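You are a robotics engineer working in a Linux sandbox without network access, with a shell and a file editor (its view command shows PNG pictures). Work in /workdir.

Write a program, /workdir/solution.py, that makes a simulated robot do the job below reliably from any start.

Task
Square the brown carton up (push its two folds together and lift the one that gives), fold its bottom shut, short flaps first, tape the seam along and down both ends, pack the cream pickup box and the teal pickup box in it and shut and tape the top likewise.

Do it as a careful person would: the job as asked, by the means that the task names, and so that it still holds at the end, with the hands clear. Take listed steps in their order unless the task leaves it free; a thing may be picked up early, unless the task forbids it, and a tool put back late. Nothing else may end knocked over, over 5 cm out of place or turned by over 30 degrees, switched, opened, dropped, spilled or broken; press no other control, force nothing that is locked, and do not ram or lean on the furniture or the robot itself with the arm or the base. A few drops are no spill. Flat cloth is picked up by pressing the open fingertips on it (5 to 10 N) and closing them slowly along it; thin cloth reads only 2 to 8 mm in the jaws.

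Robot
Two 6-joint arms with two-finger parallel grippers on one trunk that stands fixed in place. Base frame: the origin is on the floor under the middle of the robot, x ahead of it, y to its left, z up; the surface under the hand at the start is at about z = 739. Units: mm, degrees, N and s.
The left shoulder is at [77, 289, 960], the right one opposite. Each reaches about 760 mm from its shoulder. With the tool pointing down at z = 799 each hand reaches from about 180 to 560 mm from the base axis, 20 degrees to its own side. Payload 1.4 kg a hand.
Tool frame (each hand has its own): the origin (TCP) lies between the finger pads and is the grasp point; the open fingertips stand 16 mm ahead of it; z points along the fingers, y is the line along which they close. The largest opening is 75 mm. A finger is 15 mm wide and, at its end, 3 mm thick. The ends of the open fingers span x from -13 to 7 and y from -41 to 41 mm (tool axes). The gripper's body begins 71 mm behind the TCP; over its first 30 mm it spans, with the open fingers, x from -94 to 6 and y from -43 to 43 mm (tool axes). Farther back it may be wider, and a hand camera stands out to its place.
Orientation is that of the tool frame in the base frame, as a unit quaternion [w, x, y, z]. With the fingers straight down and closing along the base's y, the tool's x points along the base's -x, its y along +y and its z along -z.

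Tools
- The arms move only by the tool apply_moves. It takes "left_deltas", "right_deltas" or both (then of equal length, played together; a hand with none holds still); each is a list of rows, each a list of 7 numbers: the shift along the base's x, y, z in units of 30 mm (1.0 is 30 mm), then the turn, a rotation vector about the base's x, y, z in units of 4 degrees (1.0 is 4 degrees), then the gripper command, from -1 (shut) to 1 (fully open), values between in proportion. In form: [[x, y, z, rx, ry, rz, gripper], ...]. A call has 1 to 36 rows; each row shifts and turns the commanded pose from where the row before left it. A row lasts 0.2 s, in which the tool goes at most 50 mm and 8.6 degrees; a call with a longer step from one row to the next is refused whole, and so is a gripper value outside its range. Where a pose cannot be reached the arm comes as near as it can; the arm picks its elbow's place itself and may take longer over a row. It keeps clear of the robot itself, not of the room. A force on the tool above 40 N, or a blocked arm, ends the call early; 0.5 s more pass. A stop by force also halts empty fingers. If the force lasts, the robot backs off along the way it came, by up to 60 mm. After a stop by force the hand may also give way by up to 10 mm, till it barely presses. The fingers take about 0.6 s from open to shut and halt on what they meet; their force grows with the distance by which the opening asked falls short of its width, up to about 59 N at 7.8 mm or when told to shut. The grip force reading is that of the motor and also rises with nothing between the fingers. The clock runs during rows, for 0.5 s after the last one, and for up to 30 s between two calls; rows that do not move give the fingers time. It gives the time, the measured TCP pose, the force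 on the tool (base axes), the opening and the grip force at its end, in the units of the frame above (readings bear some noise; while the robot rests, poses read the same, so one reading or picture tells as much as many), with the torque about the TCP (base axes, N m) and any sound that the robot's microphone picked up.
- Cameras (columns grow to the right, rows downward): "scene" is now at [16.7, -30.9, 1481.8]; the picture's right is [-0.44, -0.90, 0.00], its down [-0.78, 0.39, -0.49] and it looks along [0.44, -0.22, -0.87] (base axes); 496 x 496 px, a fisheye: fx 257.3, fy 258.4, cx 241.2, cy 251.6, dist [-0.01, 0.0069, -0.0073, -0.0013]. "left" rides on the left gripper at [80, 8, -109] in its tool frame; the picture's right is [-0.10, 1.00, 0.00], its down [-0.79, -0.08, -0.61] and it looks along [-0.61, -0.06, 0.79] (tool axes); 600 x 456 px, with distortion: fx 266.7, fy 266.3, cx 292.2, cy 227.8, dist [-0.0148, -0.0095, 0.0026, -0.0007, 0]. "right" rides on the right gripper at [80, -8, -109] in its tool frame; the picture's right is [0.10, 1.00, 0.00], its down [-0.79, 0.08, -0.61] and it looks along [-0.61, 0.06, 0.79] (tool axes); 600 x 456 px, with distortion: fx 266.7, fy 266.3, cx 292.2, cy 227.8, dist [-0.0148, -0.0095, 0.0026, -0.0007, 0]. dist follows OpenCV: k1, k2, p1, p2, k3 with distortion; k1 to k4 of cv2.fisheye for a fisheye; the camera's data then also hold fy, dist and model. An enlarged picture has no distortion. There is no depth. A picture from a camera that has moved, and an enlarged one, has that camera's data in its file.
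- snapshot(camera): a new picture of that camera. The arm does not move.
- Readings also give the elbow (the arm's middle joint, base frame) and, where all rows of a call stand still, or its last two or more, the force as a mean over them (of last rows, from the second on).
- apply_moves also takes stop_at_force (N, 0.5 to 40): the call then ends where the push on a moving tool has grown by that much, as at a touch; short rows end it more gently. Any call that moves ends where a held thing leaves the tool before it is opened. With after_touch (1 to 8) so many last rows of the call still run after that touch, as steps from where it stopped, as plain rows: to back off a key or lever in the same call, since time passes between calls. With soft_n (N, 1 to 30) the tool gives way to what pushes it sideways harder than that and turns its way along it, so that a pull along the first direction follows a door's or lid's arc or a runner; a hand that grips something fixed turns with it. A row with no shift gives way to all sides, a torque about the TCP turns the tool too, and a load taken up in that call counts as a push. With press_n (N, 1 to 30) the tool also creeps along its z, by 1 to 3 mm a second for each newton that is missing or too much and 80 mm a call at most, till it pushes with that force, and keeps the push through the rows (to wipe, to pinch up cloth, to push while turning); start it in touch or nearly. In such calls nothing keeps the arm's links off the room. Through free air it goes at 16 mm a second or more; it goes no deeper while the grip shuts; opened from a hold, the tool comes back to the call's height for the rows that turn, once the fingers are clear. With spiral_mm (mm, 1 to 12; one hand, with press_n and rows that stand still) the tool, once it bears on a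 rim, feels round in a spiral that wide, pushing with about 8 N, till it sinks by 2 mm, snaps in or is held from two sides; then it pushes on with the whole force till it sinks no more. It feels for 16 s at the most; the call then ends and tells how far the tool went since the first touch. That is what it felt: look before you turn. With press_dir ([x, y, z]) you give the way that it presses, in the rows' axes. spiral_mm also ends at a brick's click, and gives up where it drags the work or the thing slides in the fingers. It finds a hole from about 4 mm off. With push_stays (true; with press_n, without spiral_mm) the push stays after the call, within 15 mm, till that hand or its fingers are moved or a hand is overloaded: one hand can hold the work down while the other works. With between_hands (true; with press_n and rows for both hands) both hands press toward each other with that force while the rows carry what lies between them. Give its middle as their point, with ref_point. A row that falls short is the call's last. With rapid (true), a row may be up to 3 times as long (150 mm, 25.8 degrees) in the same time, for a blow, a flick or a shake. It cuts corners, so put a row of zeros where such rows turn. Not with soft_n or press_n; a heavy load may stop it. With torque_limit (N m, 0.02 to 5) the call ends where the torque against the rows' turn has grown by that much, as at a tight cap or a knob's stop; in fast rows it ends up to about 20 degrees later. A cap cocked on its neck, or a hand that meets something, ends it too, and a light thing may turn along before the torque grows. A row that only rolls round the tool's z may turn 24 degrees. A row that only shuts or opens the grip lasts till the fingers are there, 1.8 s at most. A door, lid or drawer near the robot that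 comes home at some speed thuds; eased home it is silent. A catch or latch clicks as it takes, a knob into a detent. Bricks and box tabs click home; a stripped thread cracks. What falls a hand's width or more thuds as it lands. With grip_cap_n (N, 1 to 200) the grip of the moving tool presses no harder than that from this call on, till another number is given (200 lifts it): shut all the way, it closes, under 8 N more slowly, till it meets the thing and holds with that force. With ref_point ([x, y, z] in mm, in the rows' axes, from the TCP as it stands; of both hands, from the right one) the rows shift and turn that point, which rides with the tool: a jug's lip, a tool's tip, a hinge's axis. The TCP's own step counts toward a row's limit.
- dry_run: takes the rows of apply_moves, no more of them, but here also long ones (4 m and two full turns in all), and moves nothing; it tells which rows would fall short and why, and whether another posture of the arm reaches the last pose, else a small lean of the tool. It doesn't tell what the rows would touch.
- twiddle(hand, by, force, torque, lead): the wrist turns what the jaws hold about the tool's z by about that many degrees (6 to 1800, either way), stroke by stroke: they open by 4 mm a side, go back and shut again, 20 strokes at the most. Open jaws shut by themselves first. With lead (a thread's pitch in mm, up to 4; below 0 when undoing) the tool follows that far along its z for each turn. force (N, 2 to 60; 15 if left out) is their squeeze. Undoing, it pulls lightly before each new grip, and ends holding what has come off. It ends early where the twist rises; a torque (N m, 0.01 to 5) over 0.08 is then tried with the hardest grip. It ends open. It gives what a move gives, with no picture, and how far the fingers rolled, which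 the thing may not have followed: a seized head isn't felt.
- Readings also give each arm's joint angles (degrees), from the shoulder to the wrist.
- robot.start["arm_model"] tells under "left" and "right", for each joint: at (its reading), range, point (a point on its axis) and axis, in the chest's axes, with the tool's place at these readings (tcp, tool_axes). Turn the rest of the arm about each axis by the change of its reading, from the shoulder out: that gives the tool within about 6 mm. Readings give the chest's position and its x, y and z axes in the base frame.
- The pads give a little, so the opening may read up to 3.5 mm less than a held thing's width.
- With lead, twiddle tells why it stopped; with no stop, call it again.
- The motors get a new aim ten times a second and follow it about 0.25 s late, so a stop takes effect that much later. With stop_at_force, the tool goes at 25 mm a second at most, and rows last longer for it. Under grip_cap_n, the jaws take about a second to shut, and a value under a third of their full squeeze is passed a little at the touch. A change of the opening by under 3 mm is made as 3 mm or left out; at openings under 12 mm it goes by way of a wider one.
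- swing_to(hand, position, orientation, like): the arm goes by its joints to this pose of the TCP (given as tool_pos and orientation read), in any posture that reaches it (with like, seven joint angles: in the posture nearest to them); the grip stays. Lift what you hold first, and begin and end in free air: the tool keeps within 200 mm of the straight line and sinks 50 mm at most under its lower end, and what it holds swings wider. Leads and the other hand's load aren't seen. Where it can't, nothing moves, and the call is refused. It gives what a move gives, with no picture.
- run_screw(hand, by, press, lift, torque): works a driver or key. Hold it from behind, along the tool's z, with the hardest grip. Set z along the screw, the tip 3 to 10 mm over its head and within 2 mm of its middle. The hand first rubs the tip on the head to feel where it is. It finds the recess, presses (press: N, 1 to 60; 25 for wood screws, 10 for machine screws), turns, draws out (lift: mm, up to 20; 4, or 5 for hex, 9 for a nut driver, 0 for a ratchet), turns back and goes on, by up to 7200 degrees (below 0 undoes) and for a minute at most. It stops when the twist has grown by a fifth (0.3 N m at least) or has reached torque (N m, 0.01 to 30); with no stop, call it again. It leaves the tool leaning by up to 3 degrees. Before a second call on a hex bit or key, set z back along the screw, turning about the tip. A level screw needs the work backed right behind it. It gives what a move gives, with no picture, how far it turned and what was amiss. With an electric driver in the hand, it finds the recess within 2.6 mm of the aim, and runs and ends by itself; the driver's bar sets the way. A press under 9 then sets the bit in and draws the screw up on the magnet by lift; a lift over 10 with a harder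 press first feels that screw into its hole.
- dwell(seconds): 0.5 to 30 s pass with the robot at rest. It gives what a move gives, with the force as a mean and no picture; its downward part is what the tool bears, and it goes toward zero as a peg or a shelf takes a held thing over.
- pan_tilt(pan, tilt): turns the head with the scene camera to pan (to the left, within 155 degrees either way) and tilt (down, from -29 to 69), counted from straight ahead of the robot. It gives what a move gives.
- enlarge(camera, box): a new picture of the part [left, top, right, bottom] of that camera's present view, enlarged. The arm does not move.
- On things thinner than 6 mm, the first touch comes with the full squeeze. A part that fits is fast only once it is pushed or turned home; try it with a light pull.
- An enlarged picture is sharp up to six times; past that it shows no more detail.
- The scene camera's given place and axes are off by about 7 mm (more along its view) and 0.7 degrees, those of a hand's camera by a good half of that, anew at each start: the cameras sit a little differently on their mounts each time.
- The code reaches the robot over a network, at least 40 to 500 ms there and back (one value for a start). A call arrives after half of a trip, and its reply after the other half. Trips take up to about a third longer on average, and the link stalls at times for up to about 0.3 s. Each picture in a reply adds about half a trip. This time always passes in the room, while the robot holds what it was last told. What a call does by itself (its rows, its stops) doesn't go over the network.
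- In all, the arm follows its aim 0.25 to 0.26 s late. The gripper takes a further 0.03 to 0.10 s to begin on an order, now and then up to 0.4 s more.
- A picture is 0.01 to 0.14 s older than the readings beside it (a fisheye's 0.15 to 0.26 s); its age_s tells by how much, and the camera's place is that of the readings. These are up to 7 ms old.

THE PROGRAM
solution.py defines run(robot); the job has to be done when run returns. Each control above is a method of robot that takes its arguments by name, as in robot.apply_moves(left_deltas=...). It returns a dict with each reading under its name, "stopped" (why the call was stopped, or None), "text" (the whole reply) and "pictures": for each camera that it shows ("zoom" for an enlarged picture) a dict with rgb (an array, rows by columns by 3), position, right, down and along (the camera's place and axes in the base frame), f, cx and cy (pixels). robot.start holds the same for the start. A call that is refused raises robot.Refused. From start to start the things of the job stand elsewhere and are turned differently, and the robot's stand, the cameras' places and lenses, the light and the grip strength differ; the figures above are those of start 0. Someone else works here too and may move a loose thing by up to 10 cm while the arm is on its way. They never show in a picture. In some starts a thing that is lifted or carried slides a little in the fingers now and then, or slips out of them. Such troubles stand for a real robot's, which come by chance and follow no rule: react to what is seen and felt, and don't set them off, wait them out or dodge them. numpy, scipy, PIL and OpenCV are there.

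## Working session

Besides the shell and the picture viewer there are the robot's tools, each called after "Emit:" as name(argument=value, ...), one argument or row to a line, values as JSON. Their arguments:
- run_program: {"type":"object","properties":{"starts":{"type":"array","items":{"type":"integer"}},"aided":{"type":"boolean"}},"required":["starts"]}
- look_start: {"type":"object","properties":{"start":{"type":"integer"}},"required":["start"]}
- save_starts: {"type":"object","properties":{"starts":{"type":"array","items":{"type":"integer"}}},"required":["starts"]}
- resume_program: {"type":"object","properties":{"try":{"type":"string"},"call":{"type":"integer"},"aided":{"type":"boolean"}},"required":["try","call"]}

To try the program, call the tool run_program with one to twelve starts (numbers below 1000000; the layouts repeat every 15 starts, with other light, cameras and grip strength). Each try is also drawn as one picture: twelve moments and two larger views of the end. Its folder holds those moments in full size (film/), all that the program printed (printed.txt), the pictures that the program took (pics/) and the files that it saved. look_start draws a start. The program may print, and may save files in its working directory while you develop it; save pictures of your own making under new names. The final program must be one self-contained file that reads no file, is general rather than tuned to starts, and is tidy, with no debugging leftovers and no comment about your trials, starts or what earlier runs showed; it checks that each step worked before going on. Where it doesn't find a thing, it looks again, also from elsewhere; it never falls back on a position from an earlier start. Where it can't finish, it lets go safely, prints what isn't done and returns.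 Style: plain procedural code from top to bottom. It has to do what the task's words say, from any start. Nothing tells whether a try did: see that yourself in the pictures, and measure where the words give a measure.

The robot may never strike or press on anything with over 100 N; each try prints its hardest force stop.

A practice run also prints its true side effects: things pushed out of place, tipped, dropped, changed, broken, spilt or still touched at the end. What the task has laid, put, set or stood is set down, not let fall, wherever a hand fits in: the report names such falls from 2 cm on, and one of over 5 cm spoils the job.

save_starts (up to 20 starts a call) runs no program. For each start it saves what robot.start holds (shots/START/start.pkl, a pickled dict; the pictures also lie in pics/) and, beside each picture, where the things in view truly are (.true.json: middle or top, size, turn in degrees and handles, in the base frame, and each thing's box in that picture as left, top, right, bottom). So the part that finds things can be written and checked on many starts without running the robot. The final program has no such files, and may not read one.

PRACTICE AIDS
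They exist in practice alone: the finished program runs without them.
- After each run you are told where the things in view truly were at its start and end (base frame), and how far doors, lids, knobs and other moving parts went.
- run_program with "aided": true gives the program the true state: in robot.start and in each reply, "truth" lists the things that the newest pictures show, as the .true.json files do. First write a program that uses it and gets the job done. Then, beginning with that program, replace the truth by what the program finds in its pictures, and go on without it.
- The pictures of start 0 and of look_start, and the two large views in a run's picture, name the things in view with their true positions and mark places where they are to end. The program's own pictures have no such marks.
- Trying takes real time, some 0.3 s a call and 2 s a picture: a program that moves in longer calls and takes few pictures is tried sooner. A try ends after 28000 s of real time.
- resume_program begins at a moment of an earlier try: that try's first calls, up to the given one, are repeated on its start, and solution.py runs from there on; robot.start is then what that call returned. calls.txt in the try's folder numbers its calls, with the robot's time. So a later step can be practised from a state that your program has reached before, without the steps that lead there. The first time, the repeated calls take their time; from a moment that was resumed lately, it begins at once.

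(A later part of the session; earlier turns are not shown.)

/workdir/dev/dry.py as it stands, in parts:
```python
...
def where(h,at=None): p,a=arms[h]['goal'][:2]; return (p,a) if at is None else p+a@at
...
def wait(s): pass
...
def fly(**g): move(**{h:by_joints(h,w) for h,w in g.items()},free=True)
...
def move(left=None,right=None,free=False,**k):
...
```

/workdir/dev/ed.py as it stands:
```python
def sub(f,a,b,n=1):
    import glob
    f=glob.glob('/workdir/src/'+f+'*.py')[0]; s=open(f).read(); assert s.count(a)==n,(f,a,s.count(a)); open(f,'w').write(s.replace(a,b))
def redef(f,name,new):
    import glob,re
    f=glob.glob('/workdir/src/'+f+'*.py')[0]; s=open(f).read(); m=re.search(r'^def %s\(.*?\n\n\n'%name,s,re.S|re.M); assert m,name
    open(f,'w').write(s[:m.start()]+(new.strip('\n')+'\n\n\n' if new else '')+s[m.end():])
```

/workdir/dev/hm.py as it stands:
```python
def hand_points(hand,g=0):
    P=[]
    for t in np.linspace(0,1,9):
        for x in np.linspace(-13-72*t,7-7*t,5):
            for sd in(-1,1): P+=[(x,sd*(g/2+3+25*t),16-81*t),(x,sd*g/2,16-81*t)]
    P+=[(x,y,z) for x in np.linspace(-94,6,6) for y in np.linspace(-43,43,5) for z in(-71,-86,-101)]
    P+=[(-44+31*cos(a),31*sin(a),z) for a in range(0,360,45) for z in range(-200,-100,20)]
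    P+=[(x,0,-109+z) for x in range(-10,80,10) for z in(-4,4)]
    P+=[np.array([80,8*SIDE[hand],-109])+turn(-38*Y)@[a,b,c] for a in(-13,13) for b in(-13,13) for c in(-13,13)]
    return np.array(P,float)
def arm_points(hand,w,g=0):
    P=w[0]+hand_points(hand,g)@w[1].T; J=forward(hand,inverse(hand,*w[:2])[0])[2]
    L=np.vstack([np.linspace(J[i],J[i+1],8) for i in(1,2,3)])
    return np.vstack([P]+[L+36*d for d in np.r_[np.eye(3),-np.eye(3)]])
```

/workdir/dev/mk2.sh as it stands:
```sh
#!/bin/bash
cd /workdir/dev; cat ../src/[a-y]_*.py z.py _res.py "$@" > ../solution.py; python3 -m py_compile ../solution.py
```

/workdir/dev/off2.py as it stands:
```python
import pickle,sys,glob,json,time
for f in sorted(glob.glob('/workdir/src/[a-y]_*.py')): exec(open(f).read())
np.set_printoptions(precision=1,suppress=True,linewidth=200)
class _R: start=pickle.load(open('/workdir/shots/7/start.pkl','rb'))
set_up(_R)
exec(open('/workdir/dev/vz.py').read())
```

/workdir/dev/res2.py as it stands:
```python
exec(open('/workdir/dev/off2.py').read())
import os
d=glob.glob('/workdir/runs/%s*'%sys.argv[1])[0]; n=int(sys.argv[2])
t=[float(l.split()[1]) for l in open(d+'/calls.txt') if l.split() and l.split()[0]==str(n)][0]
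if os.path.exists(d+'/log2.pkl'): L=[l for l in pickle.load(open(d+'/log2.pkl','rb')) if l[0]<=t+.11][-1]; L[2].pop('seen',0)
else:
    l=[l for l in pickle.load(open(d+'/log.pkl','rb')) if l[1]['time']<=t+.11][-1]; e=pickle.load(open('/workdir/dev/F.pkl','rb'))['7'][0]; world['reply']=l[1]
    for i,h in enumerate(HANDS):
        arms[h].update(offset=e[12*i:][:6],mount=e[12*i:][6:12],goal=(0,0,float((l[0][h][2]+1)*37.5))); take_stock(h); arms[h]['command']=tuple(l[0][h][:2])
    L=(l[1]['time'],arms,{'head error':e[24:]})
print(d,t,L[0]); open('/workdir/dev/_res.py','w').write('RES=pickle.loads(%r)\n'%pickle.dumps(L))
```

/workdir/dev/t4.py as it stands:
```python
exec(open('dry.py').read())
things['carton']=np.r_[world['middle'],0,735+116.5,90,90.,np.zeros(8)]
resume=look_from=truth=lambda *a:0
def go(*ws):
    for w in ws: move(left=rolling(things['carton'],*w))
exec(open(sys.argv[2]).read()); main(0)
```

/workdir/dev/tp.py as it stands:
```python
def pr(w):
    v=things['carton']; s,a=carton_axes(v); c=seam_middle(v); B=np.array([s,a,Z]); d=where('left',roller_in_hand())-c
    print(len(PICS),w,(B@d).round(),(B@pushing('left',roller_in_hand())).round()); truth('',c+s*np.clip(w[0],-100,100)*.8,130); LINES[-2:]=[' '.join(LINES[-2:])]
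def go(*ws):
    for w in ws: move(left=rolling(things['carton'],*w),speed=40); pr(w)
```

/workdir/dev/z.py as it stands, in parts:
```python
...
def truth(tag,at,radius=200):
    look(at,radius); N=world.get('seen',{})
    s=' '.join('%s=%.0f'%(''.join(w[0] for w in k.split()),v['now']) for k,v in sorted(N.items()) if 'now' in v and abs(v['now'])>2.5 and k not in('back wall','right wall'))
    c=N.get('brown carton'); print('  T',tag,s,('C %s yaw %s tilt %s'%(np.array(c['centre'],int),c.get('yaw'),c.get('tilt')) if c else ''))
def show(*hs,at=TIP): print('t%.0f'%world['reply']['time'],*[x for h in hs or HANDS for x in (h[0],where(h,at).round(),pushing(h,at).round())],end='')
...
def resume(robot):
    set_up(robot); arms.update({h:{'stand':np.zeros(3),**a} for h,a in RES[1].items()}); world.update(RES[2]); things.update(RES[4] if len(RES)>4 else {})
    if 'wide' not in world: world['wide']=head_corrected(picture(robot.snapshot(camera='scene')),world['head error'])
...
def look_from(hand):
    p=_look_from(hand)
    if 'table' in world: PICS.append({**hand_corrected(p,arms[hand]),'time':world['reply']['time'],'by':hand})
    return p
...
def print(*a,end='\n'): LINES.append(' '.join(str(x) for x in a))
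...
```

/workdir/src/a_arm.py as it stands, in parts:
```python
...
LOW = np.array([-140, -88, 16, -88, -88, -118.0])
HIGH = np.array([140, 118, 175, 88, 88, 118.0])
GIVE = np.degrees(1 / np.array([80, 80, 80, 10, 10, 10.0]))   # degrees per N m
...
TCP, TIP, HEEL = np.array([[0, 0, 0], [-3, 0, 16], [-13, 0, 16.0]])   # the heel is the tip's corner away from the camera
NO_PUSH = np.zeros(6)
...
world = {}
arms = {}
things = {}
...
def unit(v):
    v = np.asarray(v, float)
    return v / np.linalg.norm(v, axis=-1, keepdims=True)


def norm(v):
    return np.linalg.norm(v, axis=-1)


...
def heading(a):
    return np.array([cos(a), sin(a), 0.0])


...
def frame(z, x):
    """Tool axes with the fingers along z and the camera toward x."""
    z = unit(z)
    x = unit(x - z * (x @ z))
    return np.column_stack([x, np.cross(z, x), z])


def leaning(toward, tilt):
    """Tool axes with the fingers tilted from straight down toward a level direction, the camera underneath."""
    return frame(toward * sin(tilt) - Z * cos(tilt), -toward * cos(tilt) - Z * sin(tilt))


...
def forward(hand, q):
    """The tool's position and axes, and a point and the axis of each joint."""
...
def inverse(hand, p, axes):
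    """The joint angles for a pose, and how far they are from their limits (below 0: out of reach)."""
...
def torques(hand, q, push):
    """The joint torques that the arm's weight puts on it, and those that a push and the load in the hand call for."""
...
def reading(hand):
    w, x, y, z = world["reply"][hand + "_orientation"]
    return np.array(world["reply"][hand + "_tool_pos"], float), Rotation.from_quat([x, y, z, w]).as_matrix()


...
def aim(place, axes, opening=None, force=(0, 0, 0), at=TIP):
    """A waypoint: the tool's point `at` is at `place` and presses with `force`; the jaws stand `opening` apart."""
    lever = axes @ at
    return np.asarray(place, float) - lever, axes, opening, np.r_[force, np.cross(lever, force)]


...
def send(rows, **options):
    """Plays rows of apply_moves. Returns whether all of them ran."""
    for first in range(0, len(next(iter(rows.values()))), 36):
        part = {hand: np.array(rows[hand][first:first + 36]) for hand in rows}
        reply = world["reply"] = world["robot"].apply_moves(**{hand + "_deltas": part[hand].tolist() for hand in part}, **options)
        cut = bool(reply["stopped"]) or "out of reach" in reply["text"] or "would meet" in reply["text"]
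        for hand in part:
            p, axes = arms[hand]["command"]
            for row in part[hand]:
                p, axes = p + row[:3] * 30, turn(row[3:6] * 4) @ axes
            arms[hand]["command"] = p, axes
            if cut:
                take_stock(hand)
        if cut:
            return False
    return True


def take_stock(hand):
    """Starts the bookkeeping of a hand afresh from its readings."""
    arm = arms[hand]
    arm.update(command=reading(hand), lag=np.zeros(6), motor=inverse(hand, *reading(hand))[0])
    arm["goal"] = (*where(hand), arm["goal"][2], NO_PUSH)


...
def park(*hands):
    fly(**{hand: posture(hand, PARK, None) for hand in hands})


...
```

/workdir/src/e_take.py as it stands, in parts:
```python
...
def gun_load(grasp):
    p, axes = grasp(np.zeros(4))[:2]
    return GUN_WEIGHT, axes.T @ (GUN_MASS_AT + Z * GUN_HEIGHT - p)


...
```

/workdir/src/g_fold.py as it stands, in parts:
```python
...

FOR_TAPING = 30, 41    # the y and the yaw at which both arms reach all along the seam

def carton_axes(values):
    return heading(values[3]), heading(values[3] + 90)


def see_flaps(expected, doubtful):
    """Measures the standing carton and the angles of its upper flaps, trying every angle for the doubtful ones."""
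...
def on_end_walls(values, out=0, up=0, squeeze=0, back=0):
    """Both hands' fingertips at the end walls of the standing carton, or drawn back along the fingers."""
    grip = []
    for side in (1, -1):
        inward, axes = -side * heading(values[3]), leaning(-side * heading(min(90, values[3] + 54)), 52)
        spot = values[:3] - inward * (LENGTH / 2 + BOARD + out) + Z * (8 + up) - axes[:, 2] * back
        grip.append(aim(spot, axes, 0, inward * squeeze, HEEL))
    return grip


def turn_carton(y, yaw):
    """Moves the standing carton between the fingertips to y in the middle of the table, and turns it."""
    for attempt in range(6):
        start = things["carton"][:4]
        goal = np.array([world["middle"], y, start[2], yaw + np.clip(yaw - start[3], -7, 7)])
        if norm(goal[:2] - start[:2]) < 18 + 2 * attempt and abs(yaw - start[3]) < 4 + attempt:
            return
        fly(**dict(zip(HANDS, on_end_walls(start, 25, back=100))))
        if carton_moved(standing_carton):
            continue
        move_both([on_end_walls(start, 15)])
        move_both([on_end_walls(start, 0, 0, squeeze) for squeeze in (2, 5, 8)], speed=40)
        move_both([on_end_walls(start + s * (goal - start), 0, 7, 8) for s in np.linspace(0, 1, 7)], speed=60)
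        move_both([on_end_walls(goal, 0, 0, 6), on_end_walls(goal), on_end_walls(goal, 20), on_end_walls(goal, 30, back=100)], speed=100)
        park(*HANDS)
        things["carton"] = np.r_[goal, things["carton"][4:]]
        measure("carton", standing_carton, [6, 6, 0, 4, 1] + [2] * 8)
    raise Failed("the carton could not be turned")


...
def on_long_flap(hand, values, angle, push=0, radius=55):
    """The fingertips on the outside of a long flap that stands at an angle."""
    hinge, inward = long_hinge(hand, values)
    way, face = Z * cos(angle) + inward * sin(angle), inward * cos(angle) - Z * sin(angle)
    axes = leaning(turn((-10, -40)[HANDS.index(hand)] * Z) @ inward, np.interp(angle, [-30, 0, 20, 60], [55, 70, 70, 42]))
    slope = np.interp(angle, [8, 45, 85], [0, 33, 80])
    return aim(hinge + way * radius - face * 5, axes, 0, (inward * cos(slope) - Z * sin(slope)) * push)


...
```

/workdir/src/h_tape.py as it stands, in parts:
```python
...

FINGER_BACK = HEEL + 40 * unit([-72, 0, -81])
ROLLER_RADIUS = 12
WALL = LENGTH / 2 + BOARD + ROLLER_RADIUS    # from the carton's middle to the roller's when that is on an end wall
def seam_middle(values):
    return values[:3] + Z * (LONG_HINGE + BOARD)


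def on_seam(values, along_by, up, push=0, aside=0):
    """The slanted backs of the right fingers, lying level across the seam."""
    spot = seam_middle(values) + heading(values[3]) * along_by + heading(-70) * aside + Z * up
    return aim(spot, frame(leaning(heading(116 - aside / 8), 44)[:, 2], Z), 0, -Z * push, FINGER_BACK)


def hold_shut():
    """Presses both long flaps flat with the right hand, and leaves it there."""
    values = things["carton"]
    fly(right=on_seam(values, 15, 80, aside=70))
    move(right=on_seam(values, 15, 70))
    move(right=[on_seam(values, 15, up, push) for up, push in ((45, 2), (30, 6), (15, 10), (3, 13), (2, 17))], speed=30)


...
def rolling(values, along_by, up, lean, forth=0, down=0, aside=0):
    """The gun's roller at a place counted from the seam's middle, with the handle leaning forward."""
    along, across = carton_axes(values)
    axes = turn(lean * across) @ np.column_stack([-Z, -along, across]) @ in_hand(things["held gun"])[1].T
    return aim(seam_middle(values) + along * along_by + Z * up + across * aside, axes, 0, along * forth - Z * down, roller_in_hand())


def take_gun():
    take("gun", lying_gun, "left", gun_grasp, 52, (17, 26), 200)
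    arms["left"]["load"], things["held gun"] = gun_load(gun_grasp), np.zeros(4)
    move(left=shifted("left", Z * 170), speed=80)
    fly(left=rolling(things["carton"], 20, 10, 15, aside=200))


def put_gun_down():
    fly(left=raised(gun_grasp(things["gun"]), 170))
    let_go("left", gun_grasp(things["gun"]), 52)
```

```bash
cd /workdir/dev; cat > t6.py <<'E'
exec(open('dry.py').read())
things['held gun']=np.zeros(4); arms['left']['load']=gun_load(gun_grasp)
def qc(h,w):
    q,m=inverse(h,*w[:2]); qq=q+GIVE*torques(h,q,w[3])[1]; return qq,min(m,(qq-LOW).min(),(HIGH-qq).min())
def seg(p,a,b):
    t=np.clip((p-a)@(b-a)/((b-a)@(b-a)),0,1); return norm(p-a-t*(b-a))
for x in (350,380,410):
 for z in (116,47):
  for y,a in ((30,40),(30,32),(30,26),(60,38),(60,32),(90,38),(0,28)):
    v=np.array([x,y,735+z,a,90.]); o=[]
    R=forward('right',qc('right',on_seam(v,15,2,17))[0])[2]
    for w in ((-132,-50,0),(-116,-5,0)):
        q,m=qc('left',rolling(v,*w)); p,A=forward('left',q)[:2]; o.append('d%.0f m%.0f'%(seg(p+A@TIP,R[2],R[3]),m))
    for w in ((88,10,40,0,8),(135,10,48),(116,-55,48,-6.5),(116,-55,55,-6.5)):
        q,m=qc('left',rolling(v,*w)); o.append('| m%.0f e%.0f p%.0f y%.0f r%.0f'%(m,*q[2:]))
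    print(x,z,y,a,*o)
E
python3 t6.py
```

```text
350 116 30 40 d65 m42 d62 m49 | m31 e107 p-6 y-55 r-20 | m21 e91 p-4 y-67 r-30 | m16 e106 p-14 y-72 r-37 | m13 e103 p-18 y-75 r-44
350 116 30 32 d87 m37 d83 m45 | m26 e96 p1 y-60 r-15 | m17 e76 p7 y-71 r-24 | m11 e93 p-2 y-77 r-32 | m9 e88 p-5 y-79 r-39
350 116 30 26 d104 m33 d99 m43 | m22 e86 p8 y-64 r-11 | m13 e61 p19 y-75 r-19 | m8 e81 p9 y-80 r-27 | m5 e75 p7 y-83 r-33
350 116 60 38 d74 m35 d78 m44 | m26 e103 p-1 y-60 r-15 | m16 e85 p4 y-72 r-24 | m11 e101 p-5 y-77 r-32 | m8 e97 p-8 y-80 r-39
350 116 60 32 d92 m32 d94 m41 | m22 e95 p6 y-64 r-11 | m13 e73 p15 y-75 r-19 | m8 e91 p5 y-80 r-27 | m5 e86 p3 y-83 r-33
350 116 90 38 d80 m31 d90 m40 | m22 e101 p4 y-64 r-11 | m13 e81 p12 y-75 r-18 | m8 e98 p3 y-80 r-27 | m5 e94 p1 y-83 r-33
350 116 0 28 d94 m39 d83 m47 | m27 e90 p2 y-59 r-16 | m18 e68 p8 y-70 r-26 | m12 e86 p-1 y-76 r-34 | m10 e81 p-4 y-78 r-40
350 47 30 40 d84 m31 d59 m36 | m31 e117 p-21 y-55 r-20 | m21 e100 p-19 y-67 r-30 | m16 e112 p-28 y-72 r-37 | m13 e107 p-30 y-75 r-44
350 47 30 32 d102 m25 d81 m31 | m26 e106 p-14 y-60 r-15 | m17 e86 p-7 y-71 r-24 | m11 e98 p-15 y-77 r-32 | m9 e93 p-17 y-79 r-39
350 47 30 26 d117 m21 d97 m29 | m22 e97 p-6 y-64 r-11 | m13 e73 p5 y-75 r-19 | m8 e87 p-4 y-80 r-27 | m5 e80 p-4 y-83 r-33
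350 47 60 38 d86 m24 d70 m30 | m26 e114 p-16 y-60 r-15 | m16 e95 p-10 y-72 r-24 | m11 e107 p-19 y-77 r-32 | m8 e101 p-21 y-80 r-39
350 47 60 32 d101 m20 d87 m27 | m22 e105 p-9 y-64 r-11 | m13 e83 p1 y-75 r-19 | m8 e97 p-8 y-80 r-27 | m5 e90 p-9 y-83 r-33
350 47 90 38 d85 m19 d77 m26 | m22 e112 p-11 y-64 r-11 | m13 e91 p-2 y-75 r-18 | m8 e104 p-10 y-80 r-27 | m5 e98 p-11 y-83 r-33
350 47 0 28 d112 m28 d87 m34 | m27 e100 p-13 y-59 r-16 | m18 e79 p-5 y-70 r-26 | m12 e92 p-14 y-76 r-34 | m10 e85 p-15 y-78 r-40
380 116 30 40 d53 m43 d62 m51 | m31 e99 p-4 y-55 r-20 | m22 e81 p-2 y-66 r-30 | m16 e97 p-11 y-72 r-38 | m14 e93 p-14 y-74 r-44
380 116 30 32 d76 m38 d81 m47 | m26 e87 p4 y-61 r-15 | m17 e63 p12 y-71 r-25 | m11 e82 p2 y-77 r-32 | m9 e77 p-0 y-79 r-39
380 116 30 26 d94 m35 d96 m44 | m22 e76 p12 y-64 r-10 | m13 e42 p27 y-75 r-19 | m8 e68 p14 y-80 r-27 | m5 e61 p14 y-83 r-33
380 116 60 38 d65 m37 d79 m45 | m26 e95 p1 y-60 r-15 | m17 e75 p7 y-71 r-25 | m12 e92 p-3 y-76 r-33 | m9 e87 p-5 y-79 r-39
380 116 60 32 d83 m34 d93 m43 | m22 e85 p8 y-64 r-11 | m14 e59 p19 y-74 r-19 | m8 e80 p9 y-80 r-28 | m6 e74 p7 y-82 r-34
380 116 90 38 d73 m33 d93 m42 | m23 e93 p6 y-64 r-11 | m14 e70 p15 y-74 r-20 | m8 e89 p5 y-80 r-28 | m6 e84 p3 y-82 r-34
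380 116 0 28 d82 m41 d80 m49 | m26 e80 p5 y-60 r-16 | m18 e53 p15 y-70 r-26 | m12 e74 p4 y-76 r-33 | m10 e68 p2 y-78 r-40
380 47 30 40 d69 m33 d50 m38 | m31 e109 p-19 y-55 r-20 | m22 e91 p-15 y-66 r-30 | m16 e102 p-24 y-72 r-38 | m14 e97 p-26 y-74 r-44
380 47 30 32 d88 m27 d72 m34 | m26 e97 p-11 y-61 r-15 | m17 e74 p-2 y-71 r-25 | m11 e88 p-10 y-77 r-32 | m9 e81 p-12 y-79 r-39
380 47 30 26 d104 m24 d89 m31 | m22 e87 p-2 y-64 r-10 | m13 e58 p11 y-75 r-19 | m8 e75 p2 y-80 r-27 | m5 e67 p3 y-83 r-33
380 47 60 38 d72 m26 d64 m32 | m26 e105 p-14 y-60 r-15 | m17 e85 p-7 y-71 r-25 | m12 e97 p-15 y-76 r-33 | m9 e91 p-17 y-79 r-39
380 47 60 32 d89 m22 d81 m29 | m22 e96 p-6 y-64 r-11 | m14 e72 p5 y-74 r-19 | m8 e86 p-4 y-80 r-28 | m6 e79 p-4 y-82 r-34
380 47 90 38 d73 m21 d75 m28 | m23 e104 p-9 y-64 r-11 | m14 e81 p1 y-74 r-20 | m8 e95 p-8 y-80 r-28 | m6 e88 p-8 y-82 r-34
380 47 0 28 d98 m30 d77 m37 | m26 e91 p-9 y-60 r-16 | m18 e66 p0 y-70 r-26 | m12 e80 p-8 y-76 r-33 | m10 e73 p-9 y-78 r-40
410 116 30 40 d44 m46 d71 m53 | m31 e90 p-2 y-55 r-20 | m22 e70 p2 y-66 r-30 | m17 e87 p-7 y-71 r-38 | m14 e82 p-10 y-74 r-45
410 116 30 32 d68 m41 d86 m49 | m26 e76 p7 y-61 r-15 | m17 e46 p19 y-71 r-25 | m11 e69 p7 y-77 r-32 | m9 e63 p6 y-79 r-39
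410 116 30 26 d86 m38 d99 m47 | m22 e63 p17 y-65 r-10 | m-12 e20 p37 y-75 r-19 | m8 e52 p22 y-80 r-27 | m5 e40 p24 y-83 r-33
410 116 60 38 d60 m39 d89 m48 | m26 e86 p4 y-60 r-16 | m17 e62 p11 y-71 r-25 | m12 e81 p1 y-76 r-33 | m9 e76 p-1 y-79 r-40
410 116 60 32 d78 m36 d100 m45 | m22 e75 p12 y-64 r-11 | m14 e41 p27 y-74 r-20 | m8 e67 p14 y-80 r-28 | m6 e60 p13 y-82 r-34
410 116 90 38 d73 m35 d105 m44 | m23 e84 p8 y-63 r-12 | m14 e57 p19 y-74 r-21 | m9 e78 p8 y-79 r-29 | m6 e72 p7 y-82 r-35
410 116 0 28 d71 m43 d81 m52 | m26 e68 p10 y-60 r-15 | m10 e26 p27 y-71 r-25 | m12 e60 p11 y-76 r-33 | m9 e51 p10 y-79 r-40
410 47 30 40 d52 m35 d48 m41 | m31 e100 p-16 y-55 r-20 | m22 e80 p-11 y-66 r-30 | m17 e92 p-20 y-71 r-38 | m14 e86 p-21 y-74 r-45
410 47 30 32 d73 m30 d68 m36 | m26 e87 p-7 y-61 r-15 | m17 e60 p4 y-71 r-25 | m11 e76 p-5 y-77 r-32 | m9 e68 p-5 y-79 r-39
410 47 30 26 d91 m27 d84 m34 | m22 e76 p2 y-65 r-10 | m13 e37 p22 y-75 r-19 | m8 e60 p9 y-80 r-27 | m5 e48 p12 y-83 r-33
410 47 60 38 d58 m28 d65 m35 | m26 e96 p-11 y-60 r-16 | m17 e73 p-3 y-71 r-25 | m12 e87 p-11 y-76 r-33 | m9 e80 p-12 y-79 r-40
410 47 60 32 d76 m25 d80 m32 | m22 e86 p-3 y-64 r-11 | m14 e57 p11 y-74 r-20 | m8 e74 p2 y-80 r-28 | m6 e65 p2 y-82 r-34
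410 47 90 38 d63 m23 d80 m30 | m23 e95 p-7 y-63 r-12 | m14 e69 p5 y-74 r-21 | m9 e84 p-4 y-79 r-29 | m6 e77 p-4 y-82 r-35
410 47 0 28 d83 m33 d69 m39 | m26 e80 p-4 y-60 r-15 | m17 e49 p9 y-71 r-25 | m12 e67 p-1 y-76 r-33 | m9 e57 p-1 y-79 r-40
```

```bash
cd /workdir/dev; cat ed.py; cat > e.py <<'E'
from ed import *
sub('a','''            if cut:
                take_stock(hand)
''','''            if cut:
                take_stock(hand, NO_PUSH if reply["stopped"] else arms[hand]["goal"][3])
''')
redef('a','take_stock','''def take_stock(hand, push=NO_PUSH):
    """Starts the bookkeeping of a hand afresh from its readings."""
    arm, q = arms[hand], inverse(hand, *reading(hand))[0]
    arm.update(command=forward(hand, q + GIVE * torques(hand, q, push)[1])[:2], lag=np.zeros(6), motor=q)
    arm["goal"] = (*where(hand), arm["goal"][2], push)
''')
sub('g','FOR_TAPING = 30, 41','FOR_TAPING = 60, 34')
sub('g','goal = np.array([world["middle"], y,','goal = np.array([min(world["middle"], 390), y,')
sub('g','[8, 45, 85], [0, 33, 80]','[6, 45, 85], [0, 40, 85]')
E
python3 e.py; cat > t7.py <<'E'
exec(open('dry.py').read())
def qc(h,w):
    q,m=inverse(h,*w[:2]); qq=q+GIVE*torques(h,q,w[3])[1]; return qq,min(m,(qq-LOW).min(),(HIGH-qq).min())
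for x,z in ((350,116),(390,116),(350,47),(390,47)):
  v=np.array([x,60,735+z,34,90.])
  for az in (116,124):
   for tilt in (44,38):
    o=[]
    for al,up,F in((15,70,0),(15,2,17),(-45,2,17),(50,2,17)):
      w=aim(seam_middle(v)+heading(34)*al+Z*up,frame(leaning(heading(az),tilt)[:,2],Z),0,-Z*F,FINGER_BACK); q,m=qc('right',w); o+=[q.round().astype(int)]
    print(x,z,az,tilt,*o)
E
python3 t7.py; grep -n "T " ../runs/059*/lines.txt | head -3; head -12 ../runs/059*/lines.txt
```

```text
def sub(f,a,b,n=1):
    import glob
    f=glob.glob('/workdir/src/'+f+'*.py')[0]; s=open(f).read(); assert s.count(a)==n,(f,a,s.count(a)); open(f,'w').write(s.replace(a,b))
def redef(f,name,new):
    import glob,re
    f=glob.glob('/workdir/src/'+f+'*.py')[0]; s=open(f).read(); m=re.search(r'^def %s\(.*?\n\n\n'%name,s,re.S|re.M); assert m,name
    open(f,'w').write(s[:m.start()]+(new.strip('\n')+'\n\n\n' if new else '')+s[m.end():])
350 116 116 44 [ 38  37  72  60  43 106] [ 38  45  86  50  33 106] [ 38  32 106  42  33 107] [ 37  54  71  56  33 106]
350 116 116 38 [ 39  37  69  64  37 107] [ 39  45  83  53  28 107] [ 40  32 104  45  28 107] [ 39  55  68  60  28 106]
350 116 124 44 [37 43 61 73 44 95] [37 51 75 60 33 95] [38 37 98 50 33 95] [37 61 57 68 33 94]
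350 116 124 38 [39 43 58 75 38 96] [39 51 74 62 28 96] [40 36 97 52 28 97] [39 61 56 70 28 96]
390 116 116 44 [ 35  47  55  70  43 102] [ 35  54  71  58  33 102] [ 35  40  94  48  33 102] [ 35  66  51  68  33 102]
390 116 116 38 [ 36  48  51  74  37 103] [ 36  54  68  61  28 103] [ 36  39  92  51  28 103] [ 36  67  46  72  28 103]
390 116 124 44 [35 57 36 86 44 91] [35 62 57 70 33 91] [35 45 85 57 33 91] [35 79 24 86 33 91]
390 116 124 38 [36 58 32 89 38 92] [36 61 56 71 29 92] [36 44 84 59 28 93] [36 78 24 86 29 92]
350 47 116 44 [ 38  40  83  46  43 106] [ 38  52  91  38  33 106] [ 38  41 111  28  33 107] [ 37  60  77  45  33 106]
350 47 116 38 [ 39  40  80  50  37 107] [ 39  52  89  41  28 107] [ 40  40 109  32  28 107] [ 39  60  75  48  28 106]
350 47 124 44 [37 46 72 59 44 95] [37 57 81 48 33 95] [ 38  45 103  37  33  95] [37 66 65 56 33 94]
350 47 124 38 [39 45 71 60 38 96] [39 56 81 49 28 96] [ 40  43 102  39  28  97] [39 65 64 58 28 96]
390 47 116 44 [ 35  48  68  56  43 102] [ 35  60  77  47  33 102] [ 35  47  99  36  33 102] [ 35  69  59  55  33 102]
390 47 116 38 [ 36  49  65  59  37 103] [ 36  59  75  49  28 103] [ 36  46  98  38  28 103] [ 36  69  57  58  28 103]
390 47 124 44 [35 56 54 70 44 91] [35 66 64 58 33 91] [35 52 90 45 33 91] [35 80 38 71 33 91]
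390 47 124 38 [36 55 53 71 38 92] [36 65 64 59 29 92] [36 50 90 46 28 93] [36 79 38 72 29 92]
10:8 (-138, -50, 0) [-145.   23.   22.] [ 1.  0. -5.]   T  bbf=80 fbf=81 ftf=5 lbf=94 rbf=94 C [363  90 851] yaw -141.0 tilt 90
12:9 (-116, -50, 0, 2) [-135.  -25.   41.] [ 1. -0. -5.]   T  bbf=80 fbf=81 ftf=5 lbf=94 rbf=94 C [363  90 851] yaw -141.0 tilt 90
13:10 (-116, -50, 0, 6.5) [-56. -43.  21.] [ 1.  6. -2.]   T  bbf=83 fbf=81 ftf=4 lbf=94 rbf=94 C [363  89 851] yaw -141.0 tilt 90
t345 #0 standing_ 411 28 845 40 92 94 92 1 1 1 -0 0 1 0.38 lbf=94 lw=92 rbf=94
t345 #1 standing_ 411 28 845 40 92 92 92 1 1 2 0 0 1 0.36 lbf=94 lw=92 rbf=94
t352 #2 standing_ 411 28 845 40 92 93 92 1 1 2 0 -0 1 0.37 lbf=94 lw=92 rbf=94
t387 #3 standing_ 408 30 845 39 92 94 92 45 53 3 0 0 1 0.43 bbf=53 fbf=44 lbf=94 lw=92 rbf=94
t387 #4 standing_ 408 31 845 39 92 94 93 45 53 2 -0 0 1 0.42 bbf=53 fbf=44 lbf=94 lw=92 rbf=94
t399 #5 standing_ 403 35 845 39 92 89 91 82 83 2 -1 3 1 0.40 bbf=80 fbf=81 ftf=5 lbf=94 lw=91 rbf=94
t399 #6 standing_ 403 36 845 39 91 88 91 81 83 2 -1 5 1 0.39 bbf=80 fbf=81 ftf=5 lbf=94 lw=91 rbf=94
t405 #7 lying_gun 486 416 722 -48 0.57 
  !! left hand out of reach, approached as far as the arm can: row 1 (row 1: the arm would meet the other arm; short by 8.0 mm and 0.0 degrees)
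8 (-138, -50, 0) [-145.   23.   22.] [ 1.  0. -5.]   T  bbf=80 fbf=81 ftf=5 lbf=94 rbf=94 C [363  90 851] yaw -141.0 tilt 90
  !! left hand out of reach, approached as far as the arm can: row 5 (row 5: the arm would meet the other arm; short by 5.0 mm and 0.0 degrees)
9 (-116, -50, 0, 2) [-135.  -25.   41.] [ 1. -0. -5.]   T  bbf=80 fbf=81 ftf=5 lbf=94 rbf=94 C [363  90 851] yaw -141.0 tilt 90
```

```bash
cd /workdir/dev; python3 res2.py 059 211; cat > f9.py <<'E'
def main(robot):
    resume(robot); see_flaps([93,93,45,53],()); turn_carton(*FOR_TAPING); hold_shut(); v=things['carton']; truth('17',seam_middle(v),90)
    def on(tilt,F,al=15,d=40,up=2): return aim(seam_middle(v)+heading(v[3])*al+Z*up,frame(leaning(heading(116),tilt)[:,2],Z),0,-Z*F,HEEL+d*unit([-72,0,-81]))
    for a in ((38,17),(38,12),(32,12),(32,17,15,25),(38,17,15,25),(44,17,15,25),(44,24,15,25)):
        move(right=on(*a),speed=30); wait(1); show('right',at=FINGER_BACK); truth(str(a),seam_middle(v),90)
E
./mk2.sh f9.py
```

```text
/workdir/runs/059_start12 389.2 386.7
```

Emit:
resume_program(
  try="059_start12",
  call=211,
  aided=true,
)

```text
start 12: the program ran to its end; ended at 436 s after 35 calls; force stops 0; side effects: carton front bottom is still touched; carton back bottom is still touched; picture: runs/060_start12/film.png
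truly, at the start (base frame, mm): brown carton middle [443.0, 45.0, 736.0], turned -7.0 degrees; cream pickup box middle [455.0, -342.0, 752.0], turned -180.0 degrees; brown carton inside top [438.0, 6.0, 808.0], turned -7.0 degrees; teal pickup box middle [573.0, -234.0, 752.0], turned 100.0 degrees; brown carton left wall middle [413.0, 49.0, 743.0], turned to 2.0 degrees (shut 90.0, open 0.0); brown carton left top flap middle [423.0, 125.0, 743.0], turned to 0.0 degrees (shut 90.0, open 0.0); brown carton front top flap middle [453.0, 126.0, 736.0], turned to 0.0 degrees (shut 90.0, open 0.0); brown carton left bottom flap middle [404.0, -28.0, 743.0], turned to 0.0 degrees (shut 90.0, open 0.0); brown carton front bottom flap middle [433.0, -36.0, 736.0], turned to 0.0 degrees (shut 90.0, open 0.0); brown carton back wall middle [582.0, 28.0, 745.0], turned to 178.0 degrees (shut 90.0, open 0.0); brown carton back top flap middle [592.0, 108.0, 745.0], turned to 0.0 degrees (shut 90.0, open 0.0); brown carton back bottom flap middle [572.0, -53.0, 745.0], turned to 0.0 degrees (shut 90.0, open 0.0); red tape gun middle [519.0, 301.0, 764.0], turned -1.0 degrees; brown carton right bottom flap middle [602.0, -53.0, 739.0], turned to -0.0 degrees (shut 90.0, open 0.0); green jack plug middle [592.0, -498.0, 777.0], turned -92.0 degrees; yellow jack plug middle [590.0, -558.0, 777.0], turned -92.0 degrees
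truly, at the end (base frame, mm): brown carton middle [360.0, 112.0, 851.0], turned -147.0 degrees; brown carton inside top [399.0, 51.0, 890.0], turned -147.0 degrees; teal pickup box middle [584.0, -251.0, 752.0], turned 101.0 degrees; brown carton front bottom flap middle [379.0, 81.0, 896.0], turned to 90.6 degrees (shut 90.0, open 0.0); brown carton left bottom flap middle [455.0, 87.0, 890.0], turned to 93.5 degrees (shut 90.0, open 0.0); brown carton back bottom flap middle [419.0, 21.0, 898.0], turned to 85.0 degrees (shut 90.0, open 0.0); brown carton right bottom flap middle [343.0, 16.0, 890.0], turned to 93.6 degrees (shut 90.0, open 0.0); brown carton left wall middle [484.0, 107.0, 850.0], turned to 90.2 degrees (shut 90.0, open 0.0); brown carton back wall middle [438.0, -9.0, 849.0], turned to 89.8 degrees (shut 90.0, open 0.0); brown carton right wall middle [313.0, -3.0, 850.0], turned to 90.2 degrees (shut 90.0, open 0.0); brown carton front top flap middle [359.0, 114.0, 770.0], turned to -1.2 degrees (shut 90.0, open 0.0); brown carton left top flap middle [483.0, 107.0, 773.0], turned to 1.3 degrees (shut 90.0, open 0.0); brown carton right top flap middle [312.0, -2.0, 773.0], turned to -0.0 degrees (shut 90.0, open 0.0); red tape gun middle [568.0, 358.0, 764.0], turned -48.0 degrees; carton leaflet middle [802.0, -54.0, 867.0], turned -103.0 degrees
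truly, parts that move: brown carton left wall turns from 90 (shut) to 0 (open) degrees: 2 at the start, 2 to 92.6 on the way, 90.2 at the end; brown carton left top flap turns from 90 (shut) to 0 (open) degrees: 0 at the start, 0 to 1.3 on the way, 1.3 at the end; brown carton front top flap turns from 90 (shut) to 0 (open) degrees: 0 at the start, -1.2 to 8.6 on the way, -1.2 at the end; brown carton left bottom flap turns from 90 (shut) to 0 (open) degrees: 0 at the start, 0 to 93.7 on the way, 93.5 at the end; brown carton front bottom flap turns from 90 (shut) to 0 (open) degrees: 0 at the start, 0 to 90.6 on the way, 90.6 at the end; brown carton back wall turns from 90 (shut) to 0 (open) degrees: 178 at the start, 87.4 to 178 on the way, 89.8 at the end; brown carton back top flap turns from 90 (shut) to 0 (open) degrees: 0 at the start, -0.8 to 14.3 on the way, 14.3 at the end; brown carton back bottom flap turns from 90 (shut) to 0 (open) degrees: 0 at the start, 0 to 90.5 on the way, 85 at the end
```

```bash
cd /workdir/dev; cut -c1-170 ../runs/060*/lines.txt; cat m3.py; python3 m3.py 060 3 1300 5 6 7 8 10 11
```

```text
t389 #0 standing_ 407 31 845 39 92 93 92 45 53 2 -0 1 1 0.42 bbf=53 fbf=44 lbf=94 lw=92 rbf=94
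t389 #1 standing_ 408 31 845 39 92 93 93 45 53 2 -0 0 1 0.43 bbf=53 fbf=44 lbf=94 lw=92 rbf=94
t396 #2 standing_ 407 31 845 39 92 93 92 45 53 2 -0 0 2 0.43 bbf=53 fbf=44 lbf=94 lw=92 rbf=94
!!! reach (-3, 'left', 3, array([  3.,  55.,  46.,  91., -51., 106.])) [('turn_carton', 1128), ('move_both', 254)]
!!! reach (0, 'left', 0, array([  4.,  49.,  52.,  88., -46.,  95.])) [('park', 280), ('fly', 271)]
t408 #3 standing_ 389 61 845 33 93 91 92 44 53 3 -1 1 2 0.44 bbf=53 fbf=44 lbf=94 lw=92 rbf=94
  T 17 bbf=82 fbf=82 ftf=5 lbf=94 lw=91 rbf=94 C [350 125 851] yaw -147.0 tilt 90
t421 r [402.  69. 900.] [ -0.  -0. -19.]
  T (38, 17) bbf=85 fbf=90 ftf=6 lbf=94 lw=91 rbf=94 C [349 126 851] yaw -147.0 tilt 90
t424 r [402.  69. 899.] [ -0.   0. -14.]
  T (38, 12) bbf=85 fbf=90 ftf=6 lbf=94 lw=91 rbf=94 C [349 126 851] yaw -147.0 tilt 90
t426 r [400.  72. 902.] [  0.  -0. -16.]
  T (32, 12) bbf=83 fbf=90 ftf=9 lbf=94 lw=91 rbf=94 C [348 129 850] yaw -147.0 tilt 90
t429 r [404.  67. 903.] [  0.  -3. -20.]
  T (32, 17, 15, 25) bbf=83 btf=4 fbf=91 ftf=4 lbf=94 lw=91 rbf=94 C [351 124 851] yaw -147.0 tilt 90
t431 r [405.  65. 900.] [ -0.  -3. -18.]
  T (38, 17, 15, 25) bbf=85 btf=5 fbf=90 lbf=94 lw=91 rbf=94 C [352 122 851] yaw -147.0 tilt 90
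t434 r [412.  55. 900.] [ -1.  -1. -16.]
  T (44, 17, 15, 25) bbf=84 btf=13 fbf=89 lbf=94 lw=90 rbf=94 C [359 113 851] yaw -147.0 tilt 91
t436 r [413.  54. 897.] [ -1.  -1. -23.]
  T (44, 24, 15, 25) bbf=85 btf=14 fbf=91 lbf=94 lw=90 rbf=94 C [360 112 851] yaw -147.0 tilt 91
exec(open('/workdir/dev/off2.py').read())
P=pics_of(sys.argv[1]); cols,w=int(sys.argv[2]),int(sys.argv[3]); o=[]
for i in map(int,sys.argv[4:]):
    p=P[i]; im=p['rgb'].copy(); f=p.get('fit') or (P[i+1].get('fit') if p['by'] in HANDS and i+1<len(P) else None)
    if f: draw(p,f[2],im)
    cv2.putText(im,'%d t%.0f %s'%(i%len(P),p['time'],p['by']),(3,18),0,.7,(255,255,0),2); o.append(im)
tile(o,cols,w)
```

View /workdir/m.png

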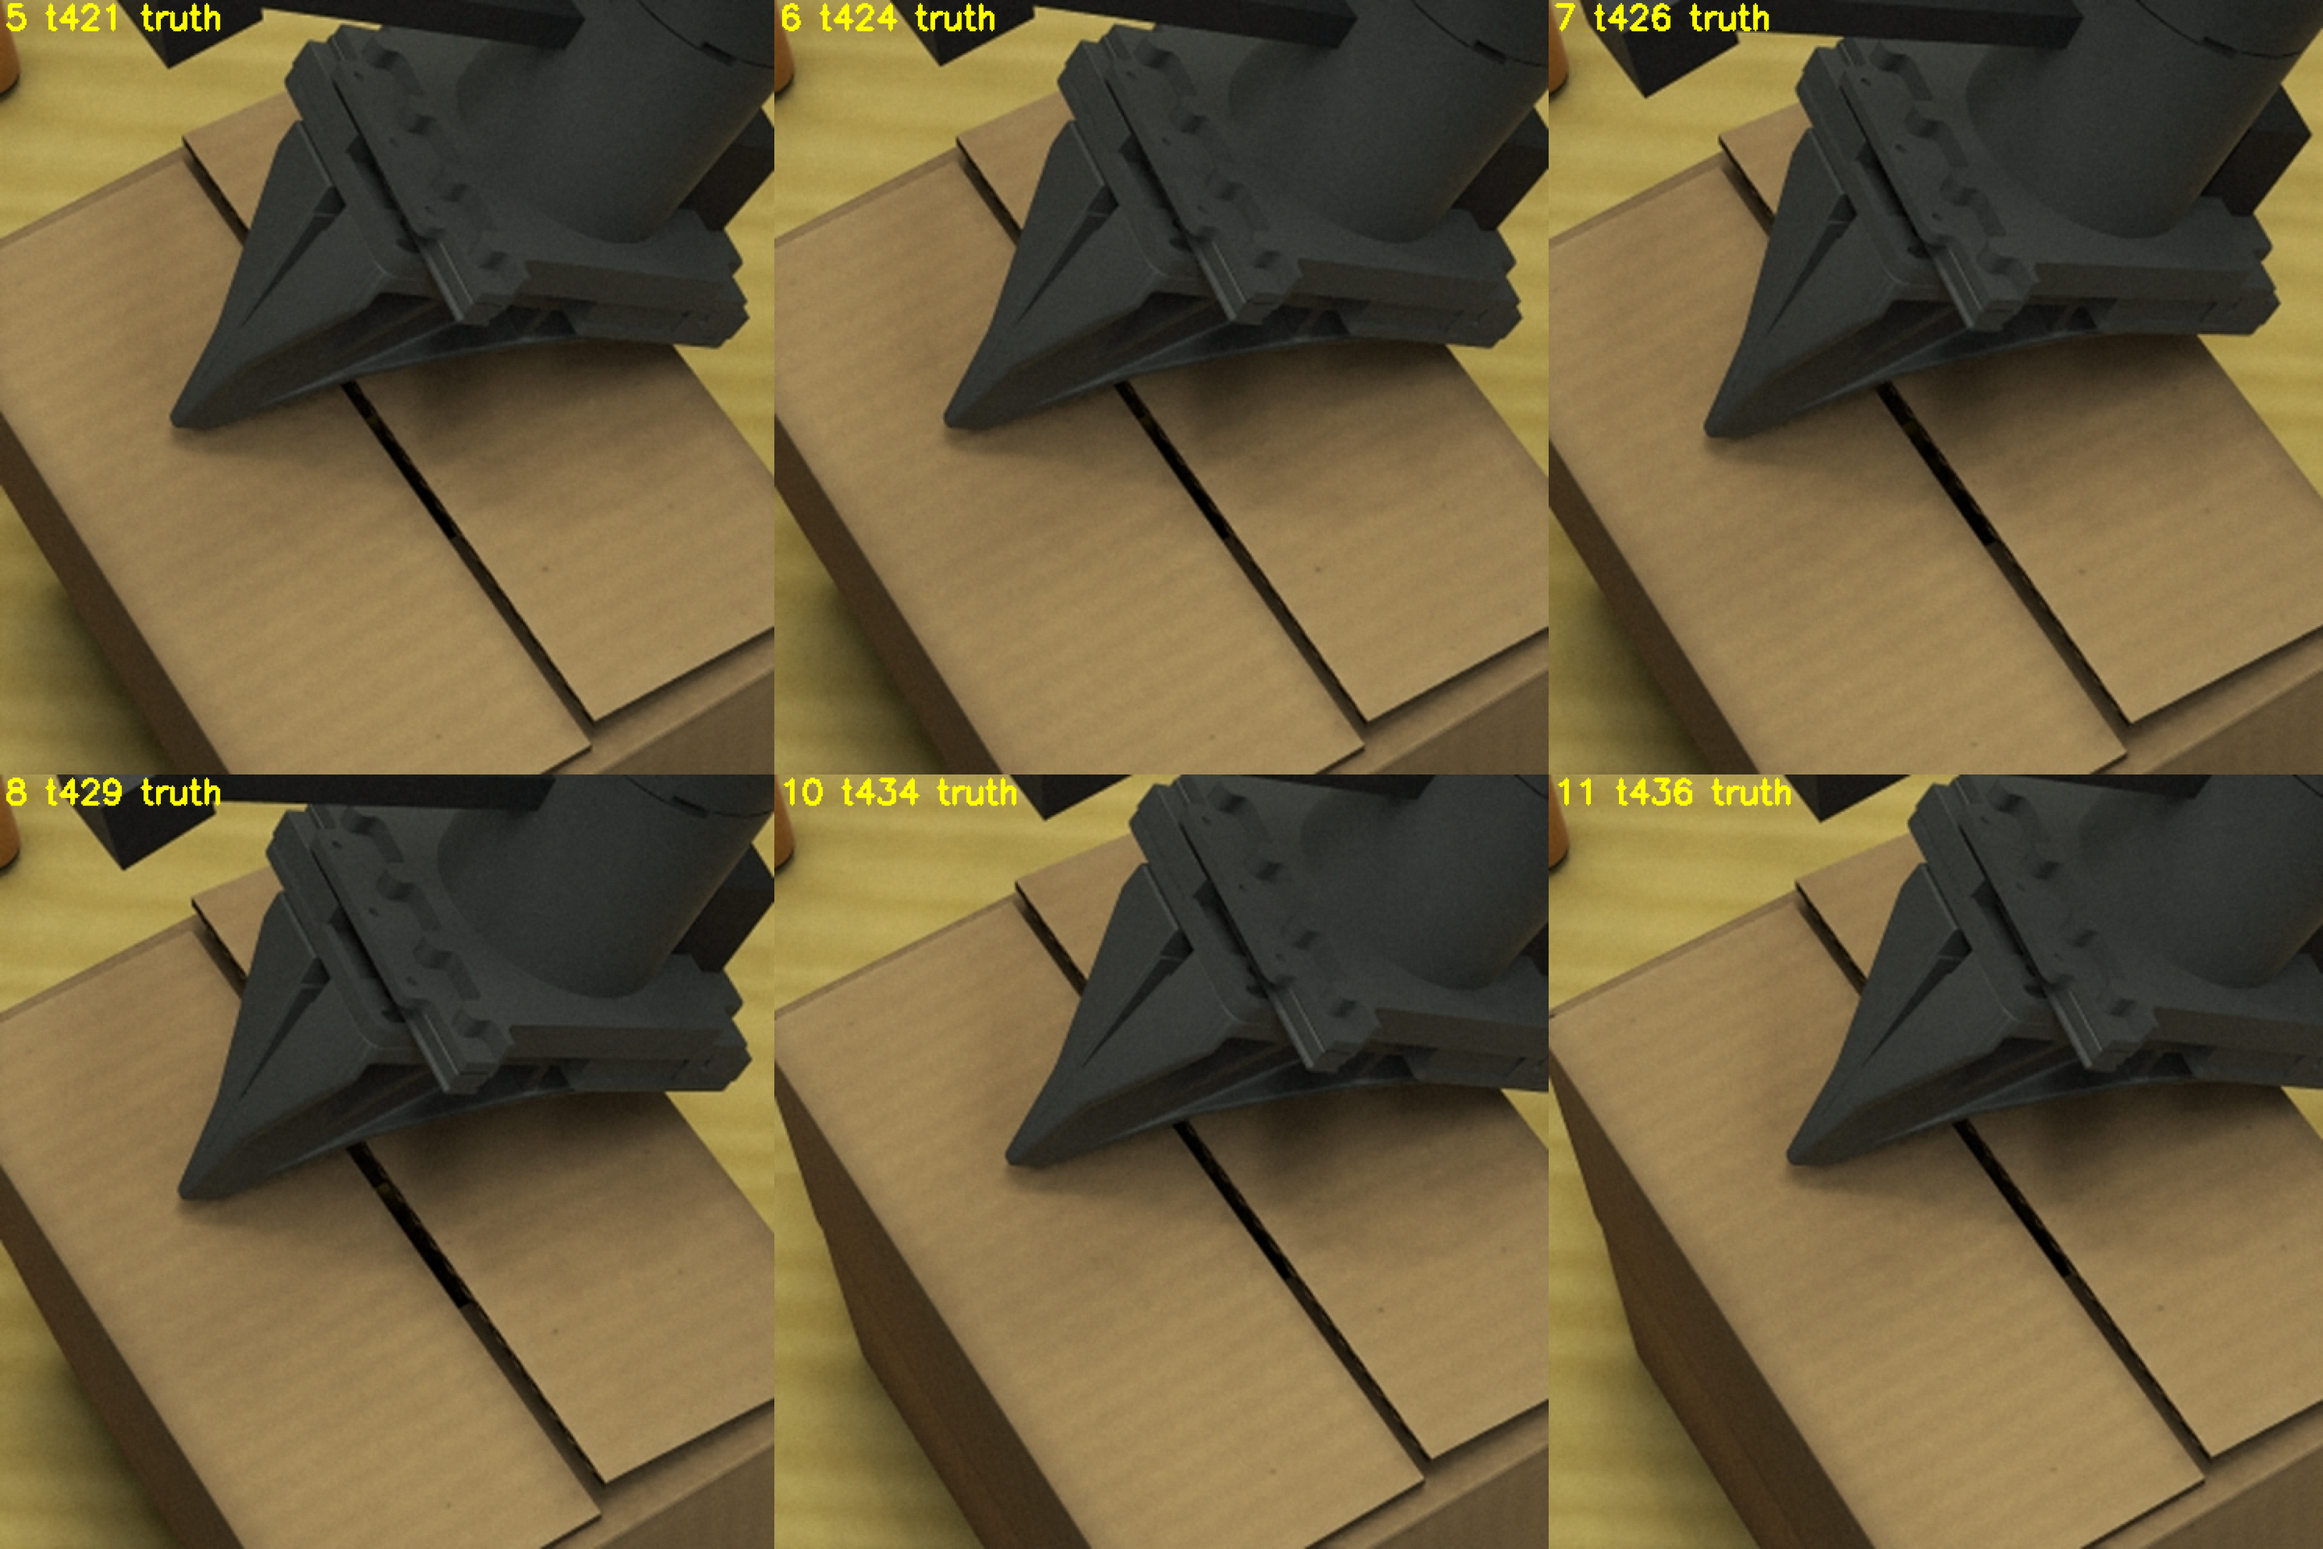

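```bash
cd /workdir/dev; cat > e.py <<'E'
from ed import *
sub('g','values[3] + 54','values[3] + 60')
sub('h','FINGER_BACK = HEEL + 40 * unit([-72, 0, -81])\n','')
redef('h','on_seam','''def on_seam(values, along_by, past, up, push=0):
    """The right fingers with their slanted backs across the seam and their tips past it."""
    along, across = carton_axes(values)
    spot = seam_middle(values) + along * along_by + across * past + Z * up
    return aim(spot, frame(leaning(heading(116 + min(0, past) / 8), 39)[:, 2], Z), 0, -Z * push, HEEL)
''')
redef('h','hold_shut','''def hold_shut():
    """Presses both long flaps flat with the right hand, and leaves it there."""
    values = things["carton"]
    fly(right=on_seam(values, 10, -30, 80))
    move(right=on_seam(values, 10, 42, 70))
    move(right=[on_seam(values, 10, *step) for step in ((42, 45, 2), (34, 30, 6), (26, 15, 9), (22, 2, 12), (22, 0, 17))], speed=30)
''')
E
python3 e.py; python3 res2.py 059 211; cat > f8.py <<'E'
def main(robot):
    resume(robot); see_flaps([93,93,45,53],()); turn_carton(*FOR_TAPING); hold_shut(); see_flaps([92,92,89,85],()); take_gun(); v=things['carton']
    move(left=[rolling(v,-40,45,12,0,0,130),rolling(v,-105,35,5,0,0,45),rolling(v,-138,20,0,0,0,20)])
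    go((-134,-50,0),(-116,-50,0,2),(-116,-50,0,6.5),(-116,-35,0,6.5),(-116,-25,0,6),(-116,-15,0,2.5),(-116,-5,0,1.5),(-100,16,0,0),(-85,16,0),(-85,13,0,0,9),(-60,12,5,0,9))
    move(right=[on_seam(v,10,22,15),on_seam(v,0,-120,30)],speed=80)
    go((0,11,20,0,9),(88,10,40,0,8))
    move(right=[on_seam(v,-45,22,30),on_seam(v,-45,22,0),on_seam(v,-45,22,0,17)],speed=80)
    go((92,12,46),(135,10,48),(130,-35,50),(116,-38,50,-2),(116,-38,50,-6.5),(116,-55,50,-6.5),(116,-55,50),(125,-75,40),(135,-100,30),(150,40,30))
    move(right=on_seam(v,-45,22,60)); park('right'); put_gun_down(); fly(left=on_end_walls(v,50,20)[0]); look_from('left'); park('left'); truth('',v[:3],150)
E
sed -i "s/things\['carton'\]=np.r_\[world\['middle'\],0,735+116.5,90/things['carton']=np.r_[min(390,world['middle']),0,735+116.5,90/" t4.py; python3 t4.py 410 f8.py | sort -u; ./mk2.sh tp.py f8.py
```

```text
/workdir/runs/059_start12 389.2 386.7
[('main', 5)] {'arms': (7, 0)}
```

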